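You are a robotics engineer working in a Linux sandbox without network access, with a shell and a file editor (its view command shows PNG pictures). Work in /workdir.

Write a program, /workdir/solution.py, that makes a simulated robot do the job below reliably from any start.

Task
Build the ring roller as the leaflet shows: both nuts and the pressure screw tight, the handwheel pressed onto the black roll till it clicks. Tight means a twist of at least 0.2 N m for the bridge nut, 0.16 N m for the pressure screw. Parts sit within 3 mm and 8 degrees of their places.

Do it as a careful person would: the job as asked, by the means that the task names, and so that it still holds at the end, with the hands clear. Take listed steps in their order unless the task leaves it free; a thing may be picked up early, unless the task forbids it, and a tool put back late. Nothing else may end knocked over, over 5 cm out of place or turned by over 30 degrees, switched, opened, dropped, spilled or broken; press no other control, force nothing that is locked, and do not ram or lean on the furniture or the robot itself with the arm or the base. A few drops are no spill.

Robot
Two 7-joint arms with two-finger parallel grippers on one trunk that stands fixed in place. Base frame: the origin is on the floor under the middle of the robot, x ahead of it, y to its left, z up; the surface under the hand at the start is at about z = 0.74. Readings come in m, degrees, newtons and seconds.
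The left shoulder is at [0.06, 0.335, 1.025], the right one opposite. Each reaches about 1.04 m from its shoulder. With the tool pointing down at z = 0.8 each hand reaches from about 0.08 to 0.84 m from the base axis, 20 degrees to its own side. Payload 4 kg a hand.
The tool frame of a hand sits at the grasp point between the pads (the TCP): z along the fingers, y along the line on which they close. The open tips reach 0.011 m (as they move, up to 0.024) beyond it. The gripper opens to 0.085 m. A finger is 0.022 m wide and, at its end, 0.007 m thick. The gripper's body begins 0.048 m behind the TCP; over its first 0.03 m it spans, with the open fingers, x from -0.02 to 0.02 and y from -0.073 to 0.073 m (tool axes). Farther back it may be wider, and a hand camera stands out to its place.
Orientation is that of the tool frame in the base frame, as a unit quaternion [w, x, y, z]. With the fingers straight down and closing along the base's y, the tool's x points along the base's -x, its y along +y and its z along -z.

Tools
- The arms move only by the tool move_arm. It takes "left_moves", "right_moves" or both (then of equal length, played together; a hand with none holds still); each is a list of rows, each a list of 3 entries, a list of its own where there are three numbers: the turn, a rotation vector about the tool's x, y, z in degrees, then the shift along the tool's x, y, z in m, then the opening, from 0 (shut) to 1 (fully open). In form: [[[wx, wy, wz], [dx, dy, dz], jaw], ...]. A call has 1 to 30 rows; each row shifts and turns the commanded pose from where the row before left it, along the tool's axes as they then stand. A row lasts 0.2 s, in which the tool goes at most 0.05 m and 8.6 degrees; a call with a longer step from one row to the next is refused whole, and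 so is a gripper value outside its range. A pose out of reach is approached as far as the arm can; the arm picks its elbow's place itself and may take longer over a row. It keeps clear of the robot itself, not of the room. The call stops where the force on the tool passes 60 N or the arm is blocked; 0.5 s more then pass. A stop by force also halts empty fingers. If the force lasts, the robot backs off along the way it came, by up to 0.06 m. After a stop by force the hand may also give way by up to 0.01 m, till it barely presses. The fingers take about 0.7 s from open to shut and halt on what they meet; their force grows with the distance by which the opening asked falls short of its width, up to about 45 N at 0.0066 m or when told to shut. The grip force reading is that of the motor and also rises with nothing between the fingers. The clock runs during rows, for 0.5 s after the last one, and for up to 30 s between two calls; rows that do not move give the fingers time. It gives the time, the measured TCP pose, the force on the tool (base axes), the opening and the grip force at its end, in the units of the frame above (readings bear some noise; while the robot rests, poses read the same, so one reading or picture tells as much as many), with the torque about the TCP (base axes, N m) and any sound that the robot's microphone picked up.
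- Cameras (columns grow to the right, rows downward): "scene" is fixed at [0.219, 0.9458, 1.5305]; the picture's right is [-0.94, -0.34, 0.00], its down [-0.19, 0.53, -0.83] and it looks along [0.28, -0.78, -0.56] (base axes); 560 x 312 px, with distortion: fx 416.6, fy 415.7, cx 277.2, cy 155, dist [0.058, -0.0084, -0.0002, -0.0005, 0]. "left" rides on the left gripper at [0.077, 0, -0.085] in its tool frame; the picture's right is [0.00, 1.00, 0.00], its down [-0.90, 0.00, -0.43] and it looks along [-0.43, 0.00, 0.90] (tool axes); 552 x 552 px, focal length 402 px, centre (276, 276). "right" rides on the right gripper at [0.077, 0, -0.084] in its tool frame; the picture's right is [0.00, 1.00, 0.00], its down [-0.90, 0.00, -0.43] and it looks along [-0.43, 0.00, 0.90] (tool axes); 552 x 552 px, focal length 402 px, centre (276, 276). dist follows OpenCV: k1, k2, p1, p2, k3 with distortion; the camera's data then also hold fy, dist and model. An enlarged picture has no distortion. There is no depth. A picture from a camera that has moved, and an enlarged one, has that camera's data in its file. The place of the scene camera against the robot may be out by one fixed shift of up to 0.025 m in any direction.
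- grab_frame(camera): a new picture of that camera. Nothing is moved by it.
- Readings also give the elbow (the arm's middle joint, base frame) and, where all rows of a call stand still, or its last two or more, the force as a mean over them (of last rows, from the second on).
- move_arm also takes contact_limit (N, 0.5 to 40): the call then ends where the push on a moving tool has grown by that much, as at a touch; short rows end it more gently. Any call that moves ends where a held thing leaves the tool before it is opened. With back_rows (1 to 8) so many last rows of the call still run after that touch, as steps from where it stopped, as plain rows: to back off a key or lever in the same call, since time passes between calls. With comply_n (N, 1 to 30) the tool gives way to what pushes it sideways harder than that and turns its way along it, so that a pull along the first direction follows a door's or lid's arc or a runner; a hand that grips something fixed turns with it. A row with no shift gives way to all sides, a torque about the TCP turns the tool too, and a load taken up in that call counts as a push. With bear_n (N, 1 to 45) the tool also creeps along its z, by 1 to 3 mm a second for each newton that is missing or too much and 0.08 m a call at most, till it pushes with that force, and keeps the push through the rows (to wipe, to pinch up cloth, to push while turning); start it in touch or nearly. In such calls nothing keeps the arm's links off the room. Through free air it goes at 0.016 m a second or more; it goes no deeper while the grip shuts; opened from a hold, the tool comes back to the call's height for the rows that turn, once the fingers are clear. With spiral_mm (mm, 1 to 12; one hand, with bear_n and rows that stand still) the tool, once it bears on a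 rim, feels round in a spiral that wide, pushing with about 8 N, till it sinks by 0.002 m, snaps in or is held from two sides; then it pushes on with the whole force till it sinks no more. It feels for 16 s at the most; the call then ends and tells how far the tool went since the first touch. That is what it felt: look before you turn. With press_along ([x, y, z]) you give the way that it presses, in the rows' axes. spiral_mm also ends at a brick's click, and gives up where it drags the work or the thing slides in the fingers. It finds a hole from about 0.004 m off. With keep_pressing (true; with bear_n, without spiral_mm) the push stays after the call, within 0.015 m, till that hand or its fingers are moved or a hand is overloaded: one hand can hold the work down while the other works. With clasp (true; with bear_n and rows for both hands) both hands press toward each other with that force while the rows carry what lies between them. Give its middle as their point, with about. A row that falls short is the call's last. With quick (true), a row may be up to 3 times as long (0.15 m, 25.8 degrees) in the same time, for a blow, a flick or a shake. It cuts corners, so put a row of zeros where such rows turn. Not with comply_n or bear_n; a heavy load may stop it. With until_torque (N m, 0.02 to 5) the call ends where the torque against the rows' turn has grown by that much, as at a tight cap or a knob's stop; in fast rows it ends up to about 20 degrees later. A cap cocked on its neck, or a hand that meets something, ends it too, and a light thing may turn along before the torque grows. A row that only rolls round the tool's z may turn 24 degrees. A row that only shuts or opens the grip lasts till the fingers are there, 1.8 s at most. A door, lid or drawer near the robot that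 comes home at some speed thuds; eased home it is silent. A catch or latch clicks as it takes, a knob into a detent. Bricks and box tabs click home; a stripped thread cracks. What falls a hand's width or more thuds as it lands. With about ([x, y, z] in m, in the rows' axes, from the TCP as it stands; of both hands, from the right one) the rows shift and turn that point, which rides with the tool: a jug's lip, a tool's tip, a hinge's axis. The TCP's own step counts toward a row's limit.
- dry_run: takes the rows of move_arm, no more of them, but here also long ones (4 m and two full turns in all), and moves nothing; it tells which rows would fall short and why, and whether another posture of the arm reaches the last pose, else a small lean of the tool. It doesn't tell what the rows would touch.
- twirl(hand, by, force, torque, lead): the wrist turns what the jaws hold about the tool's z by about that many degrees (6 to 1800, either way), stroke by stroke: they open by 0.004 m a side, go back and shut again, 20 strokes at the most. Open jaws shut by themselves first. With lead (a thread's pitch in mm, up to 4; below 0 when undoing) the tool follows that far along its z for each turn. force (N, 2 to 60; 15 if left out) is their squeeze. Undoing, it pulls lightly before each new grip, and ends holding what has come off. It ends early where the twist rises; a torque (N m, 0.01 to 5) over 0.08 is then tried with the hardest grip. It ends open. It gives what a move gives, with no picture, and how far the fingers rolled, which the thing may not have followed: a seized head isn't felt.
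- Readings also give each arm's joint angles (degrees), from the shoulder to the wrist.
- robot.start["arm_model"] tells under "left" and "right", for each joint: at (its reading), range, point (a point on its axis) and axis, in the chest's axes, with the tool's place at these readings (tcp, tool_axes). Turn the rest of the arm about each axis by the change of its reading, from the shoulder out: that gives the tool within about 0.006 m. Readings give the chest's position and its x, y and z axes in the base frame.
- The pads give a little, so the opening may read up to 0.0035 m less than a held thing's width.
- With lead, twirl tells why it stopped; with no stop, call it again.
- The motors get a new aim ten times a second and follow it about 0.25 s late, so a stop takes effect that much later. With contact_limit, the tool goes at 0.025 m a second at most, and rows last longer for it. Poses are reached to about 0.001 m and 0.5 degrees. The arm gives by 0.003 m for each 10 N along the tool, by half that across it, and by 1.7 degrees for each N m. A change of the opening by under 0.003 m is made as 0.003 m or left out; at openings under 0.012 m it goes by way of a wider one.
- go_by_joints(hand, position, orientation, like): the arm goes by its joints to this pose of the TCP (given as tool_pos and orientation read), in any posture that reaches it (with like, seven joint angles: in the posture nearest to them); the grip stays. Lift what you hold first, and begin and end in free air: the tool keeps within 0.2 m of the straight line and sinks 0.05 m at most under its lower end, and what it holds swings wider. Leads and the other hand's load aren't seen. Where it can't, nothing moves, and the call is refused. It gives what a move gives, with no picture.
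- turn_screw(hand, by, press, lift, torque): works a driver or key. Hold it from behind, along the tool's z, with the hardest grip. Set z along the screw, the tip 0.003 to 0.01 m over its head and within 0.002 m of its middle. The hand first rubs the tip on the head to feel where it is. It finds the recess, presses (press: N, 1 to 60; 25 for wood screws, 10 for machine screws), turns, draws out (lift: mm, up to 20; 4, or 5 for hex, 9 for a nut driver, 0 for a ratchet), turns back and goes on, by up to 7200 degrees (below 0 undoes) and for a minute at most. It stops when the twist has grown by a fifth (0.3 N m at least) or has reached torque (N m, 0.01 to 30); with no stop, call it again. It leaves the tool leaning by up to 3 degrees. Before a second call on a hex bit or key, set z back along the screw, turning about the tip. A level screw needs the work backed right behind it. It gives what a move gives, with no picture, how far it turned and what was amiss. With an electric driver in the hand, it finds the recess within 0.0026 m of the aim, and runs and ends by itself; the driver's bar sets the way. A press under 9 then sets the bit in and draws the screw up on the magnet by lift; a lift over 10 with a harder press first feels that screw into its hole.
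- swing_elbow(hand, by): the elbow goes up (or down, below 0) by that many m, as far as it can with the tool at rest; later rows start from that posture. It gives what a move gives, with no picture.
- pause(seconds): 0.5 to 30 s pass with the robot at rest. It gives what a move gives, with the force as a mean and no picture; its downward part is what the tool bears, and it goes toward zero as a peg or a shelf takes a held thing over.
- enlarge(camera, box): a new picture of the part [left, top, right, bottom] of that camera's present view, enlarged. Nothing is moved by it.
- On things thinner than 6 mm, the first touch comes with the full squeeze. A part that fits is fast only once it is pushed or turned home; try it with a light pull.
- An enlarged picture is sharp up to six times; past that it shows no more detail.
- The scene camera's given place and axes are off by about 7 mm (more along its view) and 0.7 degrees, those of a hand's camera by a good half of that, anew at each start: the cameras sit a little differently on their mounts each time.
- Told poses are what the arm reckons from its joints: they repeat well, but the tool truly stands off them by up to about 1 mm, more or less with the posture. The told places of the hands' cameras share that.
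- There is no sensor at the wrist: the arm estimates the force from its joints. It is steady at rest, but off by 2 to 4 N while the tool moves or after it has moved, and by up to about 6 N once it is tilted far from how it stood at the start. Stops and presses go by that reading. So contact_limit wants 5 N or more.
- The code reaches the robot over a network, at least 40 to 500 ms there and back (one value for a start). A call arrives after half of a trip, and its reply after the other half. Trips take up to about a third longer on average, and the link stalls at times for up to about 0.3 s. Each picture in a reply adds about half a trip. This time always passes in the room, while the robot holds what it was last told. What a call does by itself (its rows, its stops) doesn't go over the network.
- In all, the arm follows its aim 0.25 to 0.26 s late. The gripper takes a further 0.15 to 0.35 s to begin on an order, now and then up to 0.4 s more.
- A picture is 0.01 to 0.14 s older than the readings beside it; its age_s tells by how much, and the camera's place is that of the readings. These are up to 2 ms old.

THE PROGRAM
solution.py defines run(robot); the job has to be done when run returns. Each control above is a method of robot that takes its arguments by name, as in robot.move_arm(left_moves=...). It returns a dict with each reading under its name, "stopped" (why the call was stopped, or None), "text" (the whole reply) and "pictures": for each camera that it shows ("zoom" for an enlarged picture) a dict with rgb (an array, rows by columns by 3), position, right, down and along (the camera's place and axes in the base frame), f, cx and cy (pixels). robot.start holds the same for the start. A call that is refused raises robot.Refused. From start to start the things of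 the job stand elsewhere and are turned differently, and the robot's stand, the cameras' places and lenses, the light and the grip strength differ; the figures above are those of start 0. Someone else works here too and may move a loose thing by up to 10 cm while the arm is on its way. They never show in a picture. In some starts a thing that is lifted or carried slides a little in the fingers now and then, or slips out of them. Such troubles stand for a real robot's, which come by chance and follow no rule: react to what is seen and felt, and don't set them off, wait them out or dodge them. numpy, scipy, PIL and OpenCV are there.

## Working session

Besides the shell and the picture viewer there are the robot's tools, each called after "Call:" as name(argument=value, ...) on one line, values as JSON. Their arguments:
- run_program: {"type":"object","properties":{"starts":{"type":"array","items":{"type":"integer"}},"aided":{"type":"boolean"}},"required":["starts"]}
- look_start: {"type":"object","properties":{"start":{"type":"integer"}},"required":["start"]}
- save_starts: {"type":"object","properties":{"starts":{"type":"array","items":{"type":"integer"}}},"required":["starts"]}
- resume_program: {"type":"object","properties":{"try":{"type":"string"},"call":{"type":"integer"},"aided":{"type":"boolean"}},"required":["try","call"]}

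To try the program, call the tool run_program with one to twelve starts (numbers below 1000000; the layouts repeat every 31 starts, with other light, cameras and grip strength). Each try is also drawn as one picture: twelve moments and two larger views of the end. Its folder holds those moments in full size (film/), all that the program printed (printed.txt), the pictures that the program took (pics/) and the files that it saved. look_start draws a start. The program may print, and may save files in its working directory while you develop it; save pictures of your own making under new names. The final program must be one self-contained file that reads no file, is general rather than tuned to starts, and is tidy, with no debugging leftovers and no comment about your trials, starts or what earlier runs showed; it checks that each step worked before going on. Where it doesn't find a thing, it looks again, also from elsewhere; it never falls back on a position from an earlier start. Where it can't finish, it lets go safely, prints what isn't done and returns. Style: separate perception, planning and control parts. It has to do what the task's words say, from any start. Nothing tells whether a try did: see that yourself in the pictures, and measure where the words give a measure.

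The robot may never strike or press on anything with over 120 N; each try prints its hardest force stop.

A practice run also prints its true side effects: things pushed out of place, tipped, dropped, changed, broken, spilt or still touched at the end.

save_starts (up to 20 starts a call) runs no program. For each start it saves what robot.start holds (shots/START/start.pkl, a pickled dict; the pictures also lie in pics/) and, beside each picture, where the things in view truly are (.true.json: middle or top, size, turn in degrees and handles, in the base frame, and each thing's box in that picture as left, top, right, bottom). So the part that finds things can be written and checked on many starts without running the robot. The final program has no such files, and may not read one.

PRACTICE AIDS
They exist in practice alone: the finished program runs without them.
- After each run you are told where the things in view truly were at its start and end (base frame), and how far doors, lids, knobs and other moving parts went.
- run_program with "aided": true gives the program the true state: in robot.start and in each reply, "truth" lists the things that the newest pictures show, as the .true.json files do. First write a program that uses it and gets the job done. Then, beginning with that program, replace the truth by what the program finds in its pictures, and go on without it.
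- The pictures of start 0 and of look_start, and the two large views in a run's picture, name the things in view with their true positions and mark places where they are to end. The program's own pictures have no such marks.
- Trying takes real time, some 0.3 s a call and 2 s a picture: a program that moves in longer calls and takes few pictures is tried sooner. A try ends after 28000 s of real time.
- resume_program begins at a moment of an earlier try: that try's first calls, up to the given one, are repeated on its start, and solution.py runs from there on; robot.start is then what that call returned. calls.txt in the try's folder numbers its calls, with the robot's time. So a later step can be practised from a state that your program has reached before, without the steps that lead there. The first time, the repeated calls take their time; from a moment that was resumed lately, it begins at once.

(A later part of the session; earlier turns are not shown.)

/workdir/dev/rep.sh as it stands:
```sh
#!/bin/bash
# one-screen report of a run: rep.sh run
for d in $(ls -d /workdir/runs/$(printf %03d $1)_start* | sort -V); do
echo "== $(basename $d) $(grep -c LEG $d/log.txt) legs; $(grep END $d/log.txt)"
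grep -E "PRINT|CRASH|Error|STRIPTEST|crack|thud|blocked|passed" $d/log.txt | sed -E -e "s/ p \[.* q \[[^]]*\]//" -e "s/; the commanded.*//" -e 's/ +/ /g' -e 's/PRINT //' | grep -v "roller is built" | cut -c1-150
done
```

Call:
run_program(starts=[32,35,38,41,43,44,52,54,56,57,61,73], aided=true)

```text
start 32: the program ran to its end; ended at 1222 s after 320 calls; force stops 0; side effects: none; picture: runs/019_start32/film.png
truly, at the start (base frame, m): bearing block middle [0.543, -0.029, 0.76], turned -149.0 degrees; bearing block middle [0.577, -0.114, 0.76], turned -17.0 degrees; bearing block middle [0.804, 0.063, 0.76], turned -91.0 degrees; bearing block middle [0.747, 0.068, 0.76], turned -21.0 degrees; bearing block middle [0.86, 0.035, 0.749], turned 73.0 degrees; bearing block middle [0.529, 0.075, 0.76], turned 20.0 degrees; idler roll middle [0.714, -0.385, 0.774], turned -97.0 degrees; idler roll middle [0.705, -0.465, 0.774], turned -97.0 degrees; drive roll middle [0.687, -0.543, 0.774], turned -97.0 degrees; pressure yoke middle [0.481, -0.249, 0.76], turned -130.0 degrees; bridge plate middle [0.545, 0.252, 0.758], turned -45.0 degrees; bridge nut middle [0.77, 0.183, 0.761], turned -124.0 degrees; bridge nut middle [0.715, 0.122, 0.761], turned 166.0 degrees; pressure screw middle [0.602, -0.325, 0.762], turned 139.0 degrees; handwheel middle [0.547, -0.542, 0.779], turned -97.0 degrees; screw stand middle [0.561, -0.367, 0.763], turned -97.0 degrees
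truly, at the end (base frame, m): bearing block middle [0.653, -0.137, 0.786], turned 83.0 degrees; bearing block middle [0.708, -0.188, 0.812], turned -97.0 degrees; bearing block middle [0.643, -0.225, 0.786], turned 83.0 degrees; bearing block middle [0.648, -0.181, 0.812], turned 83.0 degrees; idler roll middle [0.683, -0.141, 0.791], turned -97.0 degrees; idler roll middle [0.673, -0.228, 0.791], turned -97.0 degrees; drive roll middle [0.67, -0.184, 0.817], turned -97.0 degrees; bridge plate middle [0.677, -0.183, 0.862], turned -97.0 degrees; bridge nut middle [0.646, -0.2, 0.873], turned 164.0 degrees; bridge nut middle [0.71, -0.168, 0.873], turned 98.0 degrees; pressure screw middle [0.677, -0.183, 0.88], turned 138.0 degrees; handwheel middle [0.62, -0.178, 0.817], turned -97.0 degrees; screw stand middle [0.561, -0.367, 0.763], turned -97.0 degrees

start 35: the program ran to its end; ended at 1132 s after 322 calls; force stops 0; side effects: none; picture: runs/019_start35/film.png
truly, at the start (base frame, m): bearing block middle [0.456, -0.08, 0.76], turned -64.0 degrees; bearing block middle [0.726, -0.088, 0.76], turned -145.0 degrees; bearing block middle [0.672, 0.086, 0.76], turned -131.0 degrees; bearing block middle [0.453, 0.139, 0.76], turned 96.0 degrees; bearing block middle [0.64, 0.134, 0.76], turned -27.0 degrees; bearing block middle [0.441, 0.274, 0.76], turned 45.0 degrees; idler roll middle [0.693, -0.335, 0.774], turned -89.0 degrees; idler roll middle [0.694, -0.414, 0.774], turned -89.0 degrees; drive roll middle [0.686, -0.495, 0.774], turned -89.0 degrees; pressure yoke middle [0.575, 0.062, 0.764], turned -90.0 degrees; bridge plate middle [0.542, 0.121, 0.758], turned -89.0 degrees; bridge nut middle [0.625, 0.178, 0.761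], turned 81.0 degrees; bridge nut middle [0.723, 0.212, 0.761], turned -66.0 degrees; pressure screw middle [0.71, -0.628, 0.752], turned 16.0 degrees; handwheel middle [0.547, -0.512, 0.779], turned -89.0 degrees; screw stand middle [0.538, -0.336, 0.763], turned -89.0 degrees
truly, at the end (base frame, m): bearing block middle [0.602, -0.184, 0.786], turned 91.0 degrees; bearing block middle [0.601, -0.096, 0.786], turned 91.0 degrees; bearing block middle [0.661, -0.095, 0.786], turned 91.0 degrees; bearing block middle [0.662, -0.139, 0.812], turned 90.0 degrees; bearing block middle [0.601, -0.14, 0.812], turned 91.0 degrees; idler roll middle [0.632, -0.184, 0.791], turned -89.0 degrees; idler roll middle [0.631, -0.096, 0.791], turned -89.0 degrees; drive roll middle [0.623, -0.14, 0.817], turned -90.0 degrees; pressure yoke middle [0.632, -0.14, 0.836], turned -90.0 degrees; bridge plate middle [0.632, -0.14, 0.862], turned -89.0 degrees; bridge nut middle [0.661, -0.119, 0.873], turned 19.0 degrees; bridge nut middle [0.602, -0.16, 0.873], turned -35.0 degrees; pressure screw middle [0.632, -0.14, 0.88], turned -64.0 degrees; handwheel middle [0.573, -0.14, 0.817], turned -90.0 degrees; screw stand middle [0.538, -0.336, 0.763], turned -89.0 degrees

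start 38: the program ran to its end; ended at 1177 s after 340 calls; force stops 0; side effects: none; picture: runs/019_start38/film.png
truly, at the start (base frame, m): bearing block middle [0.567, -0.015, 0.76], turned 159.0 degrees; bearing block middle [0.779, 0.007, 0.76], turned 65.0 degrees; bearing block middle [0.694, 0.1, 0.76], turned -93.0 degrees; bearing block middle [0.519, 0.148, 0.76], turned -150.0 degrees; bearing block middle [0.793, 0.142, 0.76], turned -123.0 degrees; bearing block middle [0.739, 0.094, 0.76], turned -140.0 degrees; idler roll middle [0.702, -0.343, 0.774], turned -95.0 degrees; idler roll middle [0.694, -0.423, 0.774], turned -95.0 degrees; drive roll middle [0.678, -0.502, 0.774], turned -95.0 degrees; pressure yoke middle [0.496, -0.152, 0.764], turned -176.0 degrees; bridge plate middle [0.599, 0.126, 0.758], turned -95.0 degrees; bridge nut middle [0.613, 0.282, 0.761], turned 71.0 degrees; bridge nut middle [0.669, 0.202, 0.761], turned -33.0 degrees; pressure screw middle [0.612, -0.569, 0.758], turned -168.0 degrees; handwheel middle [0.538, -0.504, 0.779], turned -95.0 degrees; screw stand middle [0.547, -0.329, 0.763], turned -95.0 degrees
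truly, at the end (base frame, m): bearing block middle [0.694, -0.102, 0.786], turned -95.0 degrees; bearing block middle [0.626, -0.185, 0.786], turned 85.0 degrees; bearing block middle [0.69, -0.146, 0.812], turned -95.0 degrees; bearing block middle [0.631, -0.14, 0.812], turned 85.0 degrees; bearing block middle [0.634, -0.097, 0.786], turned 85.0 degrees; idler roll middle [0.665, -0.1, 0.791], turned -95.0 degrees; drive roll middle [0.652, -0.142, 0.817], turned -95.0 degrees; pressure yoke middle [0.66, -0.143, 0.836], turned 85.0 degrees; bridge plate middle [0.66, -0.143, 0.862], turned -95.0 degrees; bridge nut middle [0.628, -0.16, 0.873], turned -52.0 degrees; bridge nut middle [0.692, -0.126, 0.873], turned -21.0 degrees; pressure screw middle [0.66, -0.143, 0.88], turned 165.0 degrees; handwheel middle [0.602, -0.138, 0.817], turned -95.0 degrees; screw stand middle [0.548, -0.329, 0.763], turned -95.0 degrees

start 41: the program ran to its end; ended at 896 s after 266 calls; force stops 0; side effects: none; picture: runs/019_start41/film.png
truly, at the start (base frame, m): bearing block middle [0.659, 0.21, 0.76], turned -82.0 degrees; bearing block middle [0.435, 0.19, 0.76], turned -120.0 degrees; bearing block middle [0.677, 0.301, 0.76], turned 7.0 degrees; bearing block middle [0.426, 0.383, 0.76], turned -65.0 degrees; bearing block middle [0.612, 0.319, 0.76], turned -85.0 degrees; bearing block middle [0.738, 0.327, 0.76], turned 144.0 degrees; idler roll middle [0.715, -0.12, 0.774], turned -83.0 degrees; idler roll middle [0.725, -0.2, 0.774], turned -83.0 degrees; drive roll middle [0.725, -0.28, 0.774], turned -83.0 degrees; pressure yoke middle [0.457, -0.038, 0.76], turned -67.0 degrees; bridge plate middle [0.468, 0.314, 0.758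], turned 96.0 degrees; bridge nut middle [0.452, 0.488, 0.751], turned 150.0 degrees; bridge nut middle [0.536, 0.37, 0.761], turned -140.0 degrees; pressure screw middle [0.604, -0.171, 0.762], turned 16.0 degrees; handwheel middle [0.589, -0.312, 0.779], turned -83.0 degrees; screw stand middle [0.561, -0.138, 0.763], turned -83.0 degrees
truly, at the end (base frame, m): bearing block middle [0.669, 0.027, 0.786], turned -84.0 degrees; bearing block middle [0.603, 0.064, 0.812], turned -84.0 degrees; bearing block middle [0.609, 0.02, 0.786], turned 97.0 degrees; idler roll middle [0.639, 0.024, 0.791], turned -83.0 degrees; idler roll middle [0.627, 0.111, 0.791], turned -83.0 degrees; drive roll middle [0.625, 0.067, 0.817], turned -84.0 degrees; bridge plate middle [0.633, 0.066, 0.862], turned 97.0 degrees; bridge nut middle [0.606, 0.044, 0.873], turned -108.0 degrees; bridge nut middle [0.661, 0.09, 0.873], turned -180.0 degrees; pressure screw middle [0.604, -0.171, 0.762], turned 40.0 degrees; handwheel middle [0.589, -0.312, 0.779], turned -83.0 degrees; screw stand middle [0.561, -0.137, 0.763], turned -83.0 degrees

start 43: the program ran to its end; ended at 422 s after 160 calls; force stops 0; side effects: none; picture: runs/019_start43/film.png
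truly, at the start (base frame, m): bearing block middle [0.603, 0.228, 0.76], turned 83.0 degrees; bearing block middle [0.734, 0.036, 0.76], turned 172.0 degrees; bearing block middle [0.645, 0.247, 0.76], turned -74.0 degrees; bearing block middle [0.391, 0.334, 0.749], turned 75.0 degrees; bearing block middle [0.414, 0.402, 0.76], turned 162.0 degrees; bearing block middle [0.726, 0.304, 0.76], turned -171.0 degrees; idler roll middle [0.679, -0.182, 0.774], turned -88.0 degrees; idler roll middle [0.682, -0.262, 0.774], turned -88.0 degrees; drive roll middle [0.677, -0.342, 0.774], turned -88.0 degrees; pressure yoke middle [0.433, -0.103, 0.764], turned 14.0 degrees; bridge plate middle [0.515, 0.269, 0.758], turned -88.0 degrees; bridge nut middle [0.506, 0.376, 0.761], turned 79.0 degrees; bridge nut middle [0.671, 0.324, 0.761], turned -24.0 degrees; pressure screw middle [0.54, -0.289, 0.762], turned -24.0 degrees; handwheel middle [0.539, -0.364, 0.779], turned -88.0 degrees; screw stand middle [0.524, -0.188, 0.763], turned -88.0 degrees
truly, at the end (base frame, m): bearing block middle [0.579, 0.053, 0.786], turned -87.0 degrees; bearing block middle [0.583, -0.035, 0.788], turned -88.0 degrees; bearing block middle [0.642, -0.032, 0.786], turned -88.0 degrees; bearing block middle [0.391, 0.334, 0.749], turned 75.0 degrees; bearing block middle [0.605, -0.019, 0.769], turned -174.0 degrees; bearing block middle [0.639, 0.056, 0.786], turned -89.0 degrees; idler roll middle [0.609, 0.055, 0.791], turned -88.0 degrees; idler roll middle [0.683, -0.262, 0.774], turned -88.0 degrees; drive roll middle [0.677, -0.342, 0.774], turned -88.0 degrees; pressure yoke middle [0.433, -0.103, 0.764], turned 14.0 degrees; bridge plate middle [0.515, 0.269, 0.758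], turned -88.0 degrees; bridge nut middle [0.506, 0.376, 0.761], turned 79.0 degrees; bridge nut middle [0.671, 0.324, 0.761], turned -24.0 degrees; pressure screw middle [0.541, -0.287, 0.762], turned 15.0 degrees; handwheel middle [0.539, -0.364, 0.779], turned -88.0 degrees; screw stand middle [0.524, -0.188, 0.763], turned -88.0 degrees

start 44: the program ran to its end; ended at 1123 s after 295 calls; force stops 0; side effects: none; picture: runs/019_start44/film.png
truly, at the start (base frame, m): bearing block middle [0.496, -0.035, 0.76], turned 168.0 degrees; bearing block middle [0.432, -0.196, 0.76], turned -37.0 degrees; bearing block middle [0.737, 0.198, 0.76], turned -65.0 degrees; bearing block middle [0.436, 0.137, 0.76], turned 172.0 degrees; bearing block middle [0.544, 0.162, 0.76], turned 28.0 degrees; bearing block middle [0.496, 0.136, 0.76], turned -137.0 degrees; idler roll middle [0.661, -0.285, 0.774], turned -90.0 degrees; idler roll middle [0.66, -0.365, 0.774], turned -90.0 degrees; drive roll middle [0.651, -0.445, 0.774], turned -90.0 degrees; pressure yoke middle [0.624, 0.065, 0.764], turned 170.0 degrees; bridge plate middle [0.409, 0.261, 0.756], turned 165.0 degrees; bridge nut middle [0.689, 0.248, 0.761], turned -15.0 degrees; bridge nut middle [0.592, 0.318, 0.761], turned -30.0 degrees; pressure screw middle [0.452, -0.492, 0.762], turned -64.0 degrees; handwheel middle [0.512, -0.459, 0.779], turned -90.0 degrees; roller frame middle [0.602, -0.089, 0.813], turned -90.0 degrees
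truly, at the end (base frame, m): bearing block middle [0.574, -0.045, 0.786], turned -91.0 degrees; bearing block middle [0.574, -0.088, 0.812], turned -90.0 degrees; bearing block middle [0.634, -0.133, 0.786], turned 90.0 degrees; bearing block middle [0.574, -0.133, 0.786], turned -90.0 degrees; bearing block middle [0.634, -0.045, 0.786], turned -91.0 degrees; idler roll middle [0.604, -0.045, 0.791], turned -91.0 degrees; drive roll middle [0.596, -0.089, 0.817], turned -90.0 degrees; pressure yoke middle [0.605, -0.089, 0.836], turned 90.0 degrees; bridge plate middle [0.605, -0.089, 0.862], turned 90.0 degrees; bridge nut middle [0.574, -0.109, 0.873], turned 47.0 degrees; bridge nut middle [0.634, -0.069, 0.873], turned -44.0 degrees; pressure screw middle [0.605, -0.089, 0.88], turned -102.0 degrees; handwheel middle [0.546, -0.089, 0.817], turned -90.0 degrees; screw stand middle [0.506, -0.283, 0.763], turned -90.0 degrees

start 52: the program ran to its end; ended at 1125 s after 295 calls; force stops 0; side effects: none; picture: runs/019_start52/film.png
truly, at the start (base frame, m): bearing block middle [0.456, -0.153, 0.76], turned -177.0 degrees; bearing block middle [0.556, 0.109, 0.76], turned 172.0 degrees; bearing block middle [0.691, 0.119, 0.76], turned 40.0 degrees; bearing block middle [0.622, 0.141, 0.76], turned -66.0 degrees; bearing block middle [0.773, 0.177, 0.756], turned -8.0 degrees; bearing block middle [0.657, 0.187, 0.76], turned -96.0 degrees; idler roll middle [0.641, -0.298, 0.774], turned -96.0 degrees; idler roll middle [0.633, -0.377, 0.774], turned -96.0 degrees; drive roll middle [0.616, -0.456, 0.774], turned -96.0 degrees; pressure yoke middle [0.704, -0.178, 0.764], turned 125.0 degrees; bridge plate middle [0.541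, 0.172, 0.758], turned -96.0 degrees; bridge nut middle [0.654, 0.32, 0.761], turned -91.0 degrees; bridge nut middle [0.585, 0.315, 0.761], turned -100.0 degrees; pressure screw middle [0.431, -0.247, 0.762], turned -10.0 degrees; handwheel middle [0.477, -0.458, 0.779], turned -96.0 degrees; screw stand middle [0.487, -0.282, 0.763], turned -96.0 degrees
truly, at the end (base frame, m): bearing block middle [0.626, -0.144, 0.786], turned 84.0 degrees; bearing block middle [0.635, -0.056, 0.786], turned -96.0 degrees; bearing block middle [0.574, -0.05, 0.786], turned 84.0 degrees; bearing block middle [0.566, -0.139, 0.786], turned -96.0 degrees; bearing block middle [0.571, -0.095, 0.812], turned -96.0 degrees; idler roll middle [0.596, -0.142, 0.791], turned -96.0 degrees; idler roll middle [0.604, -0.053, 0.791], turned -96.0 degrees; drive roll middle [0.592, -0.097, 0.817], turned -96.0 degrees; pressure yoke middle [0.6, -0.098, 0.836], turned 84.0 degrees; bridge plate middle [0.6, -0.098, 0.862], turned -96.0 degrees; bridge nut middle [0.568, -0.114, 0.873], turned 69.0 degrees; pressure screw middle [0.6, -0.098, 0.88], turned -81.0 degrees; handwheel middle [0.542, -0.092, 0.817], turned -96.0 degrees; screw stand middle [0.487, -0.282, 0.763], turned -96.0 degrees

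start 54: the program ran to its end; ended at 1057 s after 292 calls; force stops 0; side effects: none; picture: runs/019_start54/film.png
truly, at the start (base frame, m): bearing block middle [0.476, -0.368, 0.76], turned -112.0 degrees; bearing block middle [0.439, -0.327, 0.76], turned -100.0 degrees; bearing block middle [0.681, -0.427, 0.76], turned -133.0 degrees; bearing block middle [0.64, -0.389, 0.76], turned -133.0 degrees; bearing block middle [0.741, -0.429, 0.76], turned 2.0 degrees; bearing block middle [0.591, -0.335, 0.76], turned 132.0 degrees; idler roll middle [0.374, -0.719, 0.774], turned -133.0 degrees; idler roll middle [0.32, -0.777, 0.774], turned -133.0 degrees; drive roll middle [0.258, -0.829, 0.774], turned -133.0 degrees; pressure yoke middle [0.387, -0.4, 0.764], turned -172.0 degrees; bridge plate middle [0.513, -0.235, 0.758], turned 162.0 degrees; bridge nut middle [0.686, -0.136, 0.751], turned -133.0 degrees; bridge nut middle [0.778, -0.353, 0.761], turned -120.0 degrees; pressure screw middle [0.169, -0.857, 0.758], turned -78.0 degrees; handwheel middle [0.146, -0.746, 0.779], turned -133.0 degrees; screw stand middle [0.261, -0.612, 0.763], turned -133.0 degrees
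truly, at the end (base frame, m): bearing block middle [0.486, -0.556, 0.812], turned -133.0 degrees; bearing block middle [0.517, -0.524, 0.786], turned -133.0 degrees; bearing block middle [0.456, -0.588, 0.786], turned 47.0 degrees; bearing block middle [0.412, -0.547, 0.786], turned -133.0 degrees; bearing block middle [0.472, -0.482, 0.786], turned -133.0 degrees; idler roll middle [0.495, -0.503, 0.791], turned -133.0 degrees; idler roll middle [0.434, -0.568, 0.791], turned -133.0 degrees; drive roll middle [0.458, -0.53, 0.817], turned -133.0 degrees; pressure yoke middle [0.464, -0.535, 0.836], turned -133.0 degrees; bridge plate middle [0.464, -0.535, 0.862], turned 47.0 degrees; bridge nut middle [0.429, -0.529, 0.873], turned 127.0 degrees; bridge nut middle [0.5, -0.541, 0.873], turned -69.0 degrees; pressure screw middle [0.464, -0.535, 0.88], turned 137.0 degrees; handwheel middle [0.421, -0.496, 0.817], turned -133.0 degrees

start 56: the program ran to its end; ended at 1563 s after 624 calls; force stops 0; side effects: roller screw on the floor; picture: runs/019_start56/film.png
truly, at the start (base frame, m): bearing block middle [0.53, -0.233, 0.76], turned -25.0 degrees; bearing block middle [0.465, -0.4, 0.76], turned -26.0 degrees; bearing block middle [0.642, -0.194, 0.76], turned -99.0 degrees; bearing block middle [0.738, -0.277, 0.76], turned -86.0 degrees; bearing block middle [0.818, -0.28, 0.76], turned -130.0 degrees; bearing block middle [0.823, -0.335, 0.76], turned -24.0 degrees; idler roll middle [0.488, -0.635, 0.774], turned -130.0 degrees; idler roll middle [0.437, -0.697, 0.774], turned -130.0 degrees; drive roll middle [0.379, -0.752, 0.774], turned -130.0 degrees; pressure yoke middle [0.65, -0.537, 0.764], turned 133.0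 degrees; bridge plate middle [0.671, -0.036, 0.758], turned 120.0 degrees; bridge nut middle [0.82, -0.083, 0.751], turned -119.0 degrees; bridge nut middle [0.748, -0.137, 0.761], turned 95.0 degrees; pressure screw middle [0.221, -0.594, 0.762], turned -8.0 degrees; handwheel middle [0.262, -0.675, 0.779], turned -130.0 degrees; screw stand middle [0.37, -0.535, 0.763], turned -130.0 degrees
truly, at the end (base frame, m): bearing block middle [0.545, -0.428, 0.812], turned 50.0 degrees; bearing block middle [0.619, -0.432, 0.786], turned -130.0 degrees; bearing block middle [0.573, -0.393, 0.786], turned -130.0 degrees; bearing block middle [0.516, -0.461, 0.786], turned 50.0 degrees; idler roll middle [0.596, -0.412, 0.791], turned -130.0 degrees; idler roll middle [0.54, -0.48, 0.791], turned -130.0 degrees; drive roll middle [0.561, -0.442, 0.817], turned -130.0 degrees; pressure yoke middle [0.567, -0.447, 0.836], turned 50.0 degrees; bridge plate middle [0.568, -0.447, 0.862], turned 50.0 degrees; bridge nut middle [0.532, -0.443, 0.873], turned 97.0 degrees; bridge nut middle [0.603, -0.451, 0.873], turned 38.0 degrees; pressure screw middle [0.21, -0.5, 0.012], turned 70.0 degrees; handwheel middle [0.262, -0.675, 0.779], turned -130.0 degrees

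start 57: the program ran to its end; ended at 1278 s after 323 calls; force stops 0; side effects: none; picture: runs/019_start57/film.png
truly, at the start (base frame, m): bearing block middle [0.785, 0.251, 0.76], turned -153.0 degrees; bearing block middle [0.526, 0.117, 0.76], turned 146.0 degrees; bearing block middle [0.805, 0.314, 0.754], turned -134.0 degrees; bearing block middle [0.686, 0.361, 0.76], turned -23.0 degrees; bearing block middle [0.481, 0.352, 0.76], turned -170.0 degrees; bearing block middle [0.785, 0.357, 0.76], turned -1.0 degrees; idler roll middle [0.742, -0.131, 0.774], turned -86.0 degrees; idler roll middle [0.747, -0.211, 0.774], turned -86.0 degrees; drive roll middle [0.743, -0.291, 0.774], turned -86.0 degrees; pressure yoke middle [0.464, 0.247, 0.76], turned 58.0 degrees; bridge plate middle [0.456, 0.441, 0.757], turned 121.0 degrees; bridge nut middle [0.564, 0.455, 0.761], turned -32.0 degrees; bridge nut middle [0.762, 0.437, 0.761], turned 16.0 degrees; pressure screw middle [0.547, -0.338, 0.762], turned 171.0 degrees; handwheel middle [0.605, -0.315, 0.779], turned -86.0 degrees; screw stand middle [0.587, -0.14, 0.763], turned -86.0 degrees
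truly, at the end (base frame, m): bearing block middle [0.698, 0.106, 0.786], turned -86.0 degrees; bearing block middle [0.703, 0.019, 0.786], turned -87.0 degrees; bearing block middle [0.637, 0.102, 0.786], turned -86.0 degrees; bearing block middle [0.701, 0.063, 0.812], turned -87.0 degrees; idler roll middle [0.667, 0.104, 0.791], turned -86.0 degrees; drive roll middle [0.66, 0.06, 0.817], turned -87.0 degrees; pressure yoke middle [0.67, 0.06, 0.836], turned 94.0 degrees; bridge plate middle [0.671, 0.061, 0.862], turned -87.0 degrees; bridge nut middle [0.641, 0.039, 0.873], turned -92.0 degrees; bridge nut middle [0.699, 0.082, 0.873], turned -127.0 degrees; pressure screw middle [0.671, 0.061, 0.88], turned 106.0 degrees; handwheel middle [0.61, 0.058, 0.817], turned -87.0 degrees; screw stand middle [0.587, -0.14, 0.763], turned -86.0 degrees

start 61: the program ran to its end; ended at 1093 s after 292 calls; force stops 0; side effects: none; picture: runs/019_start61/film.png
truly, at the start (base frame, m): bearing block middle [0.434, 0.004, 0.755], turned -4.0 degrees; bearing block middle [0.766, 0.011, 0.76], turned -121.0 degrees; bearing block middle [0.781, 0.151, 0.757], turned -149.0 degrees; bearing block middle [0.595, 0.15, 0.76], turned 95.0 degrees; bearing block middle [0.737, 0.1, 0.76], turned 28.0 degrees; bearing block middle [0.668, 0.155, 0.76], turned -91.0 degrees; idler roll middle [0.687, -0.33, 0.774], turned -91.0 degrees; idler roll middle [0.685, -0.41, 0.774], turned -91.0 degrees; drive roll middle [0.674, -0.489, 0.774], turned -91.0 degrees; pressure yoke middle [0.518, -0.174, 0.764], turned 150.0 degrees; bridge plate middle [0.491, 0.137, 0.758], turned 116.0 degrees; bridge nut middle [0.609, 0.238, 0.761], turned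 -53.0 degrees; bridge nut middle [0.604, 0.31, 0.751], turned -168.0 degrees; pressure screw middle [0.612, -0.418, 0.762], turned -10.0 degrees; handwheel middle [0.534, -0.501, 0.779], turned -91.0 degrees; screw stand middle [0.532, -0.325, 0.763], turned -91.0 degrees
truly, at the end (base frame, m): bearing block middle [0.661, -0.178, 0.786], turned -91.0 degrees; bearing block middle [0.602, -0.132, 0.812], turned 88.0 degrees; bearing block middle [0.601, -0.176, 0.786], turned 89.0 degrees; bearing block middle [0.663, -0.089, 0.786], turned -92.0 degrees; bearing block middle [0.603, -0.088, 0.786], turned -91.0 degrees; idler roll middle [0.634, -0.089, 0.791], turned -92.0 degrees; drive roll middle [0.624, -0.133, 0.817], turned -92.0 degrees; pressure yoke middle [0.632, -0.132, 0.836], turned 89.0 degrees; bridge plate middle [0.632, -0.133, 0.862], turned 89.0 degrees; bridge nut middle [0.662, -0.114, 0.873], turned -136.0 degrees; bridge nut middle [0.601, -0.152, 0.873], turned -144.0 degrees; pressure screw middle [0.632, -0.133, 0.88], turned 114.0 degrees; handwheel middle [0.574, -0.132, 0.817], turned -92.0 degrees; screw stand middle [0.532, -0.325, 0.763], turned -91.0 degrees

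start 73: the program ran to its end; ended at 1511 s after 409 calls; force stops 0; side effects: none; picture: runs/019_start73/film.png
truly, at the start (base frame, m): bearing block middle [0.34, 0.429, 0.76], turned -71.0 degrees; bearing block middle [0.551, 0.668, 0.749], turned -38.0 degrees; bearing block middle [0.247, 0.531, 0.76], turned 63.0 degrees; bearing block middle [0.402, 0.618, 0.76], turned -74.0 degrees; bearing block middle [0.46, 0.728, 0.76], turned 60.0 degrees; bearing block middle [0.122, 0.616, 0.749], turned 146.0 degrees; idler roll middle [0.711, 0.325, 0.774], turned -51.0 degrees; idler roll middle [0.762, 0.263, 0.774], turned -51.0 degrees; drive roll middle [0.806, 0.196, 0.774], turned -51.0 degrees; pressure yoke middle [0.37, 0.304, 0.755], turned -150.0 degrees; bridge plate middle [0.309, 0.586, 0.758], turned -51.0 degrees; bridge nut middle [0.351, 0.783, 0.761], turned 170.0 degrees; bridge nut middle [0.2, 0.64, 0.761], turned -108.0 degrees; pressure screw middle [0.791, 0.098, 0.758], turned -61.0 degrees; handwheel middle [0.709, 0.095, 0.779], turned -51.0 degrees; roller frame middle [0.541, 0.438, 0.813], turned -51.0 degrees
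truly, at the end (base frame, m): bearing block middle [0.548, 0.386, 0.786], turned 130.0 degrees; bearing block middle [0.491, 0.454, 0.786], turned 129.0 degrees; bearing block middle [0.538, 0.492, 0.786], turned 129.0 degrees; idler roll middle [0.515, 0.474, 0.791], turned -51.0 degrees; idler roll middle [0.571, 0.405, 0.791], turned -51.0 degrees; drive roll middle [0.536, 0.433, 0.817], turned -51.0 degrees; bridge plate middle [0.541, 0.439, 0.862], turned -50.0 degrees; bridge nut middle [0.532, 0.404, 0.873], turned 137.0 degrees; bridge nut middle [0.553, 0.473, 0.873], turned 91.0 degrees; pressure screw middle [0.541, 0.439, 0.88], turned -111.0 degrees; handwheel middle [0.497, 0.401, 0.817], turned -51.0 degrees
```

```bash
cd /workdir && dev/rep.sh 19 | cut -c1-130 | awk '{k=$0; sub(/^\[[0-9]+ [0-9]+s\] /,"",k); if (k==last) {n++} else {if (n) print "   (x" n " more)"; n=0; print; last=k}}'
```

```text
== 019_start32 18 legs; [320 1221s] END real 3368
== 019_start35 22 legs; [322 1132s] END real 3124
[223 614s] front nut: the bridge nut lies differently
   (x5 more)
== 019_start38 19 legs; [340 1177s] END real 3327
[93 184s] front left block: the fingers did not shut on the bearing block as planned
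[143 289s] back middle block: the bearing block lies differently
[213 440s] back nut: the bridge nut slipped out of the fingers
== 019_start41 13 legs; [266 896s] END real 2345
[257 864s] pressure screw: no pressure screw is in sight and in reach
   (x2 more)
[266 896s] Not done: pressure screw, handwheel.
== 019_start43 8 legs; [160 414s] END real 959
[80 183s] front left block: the bearing block slipped out of the fingers
   (x1 more)
[109 250s] move_arm l 20 stopped in row 15 (left hand): the held thing left the tool
[109 250s] front right block: the bearing block slipped out of the fingers
[152 398s] right idler: no idler roll is in sight and in reach
   (x2 more)
[160 414s] Not done: right idler, back middle block, front middle block, drive roll, yoke, bridge plate, back nut, front nut, pres
== 019_start44 15 legs; [295 1123s] END real 3183
== 019_start52 15 legs; [295 1124s] END real 3082
== 019_start54 16 legs; [292 1056s] END real 2852
== 019_start56 17 legs; [624 1563s] END real 3425
[58 128s] back left block: the bearing block is not seen where it was
[146 317s] front middle block: the fingers did not shut on the bearing block as planned
[268 873s] pressure screw: the pressure screw slipped out of the fingers
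[269 874s] move_arm r 8 stopped in row 1 (right hand): the held thing left the tool
[387 1094s] pressure screw: no pressure screw is in sight and in reach
   (x2 more)
[624 1563s] Not done: pressure screw, handwheel.
== 019_start57 18 legs; [323 1278s] END real 3634
[141 339s] front middle block: the left arm has no clear way
[306 1226s] handwheel: the left arm has no clear way
== 019_start61 15 legs; [292 1093s] END real 3040
== 019_start73 26 legs; [409 1511s] END real 3884
[89 226s] front left block: the bearing block slipped out of the fingers
[223 578s] drive roll: the drive roll does not sit right
[274 711s] back nut: the bridge nut slipped out of the fingers
[354 1214s] pressure screw: the pressure screw slipped out of the fingers
```

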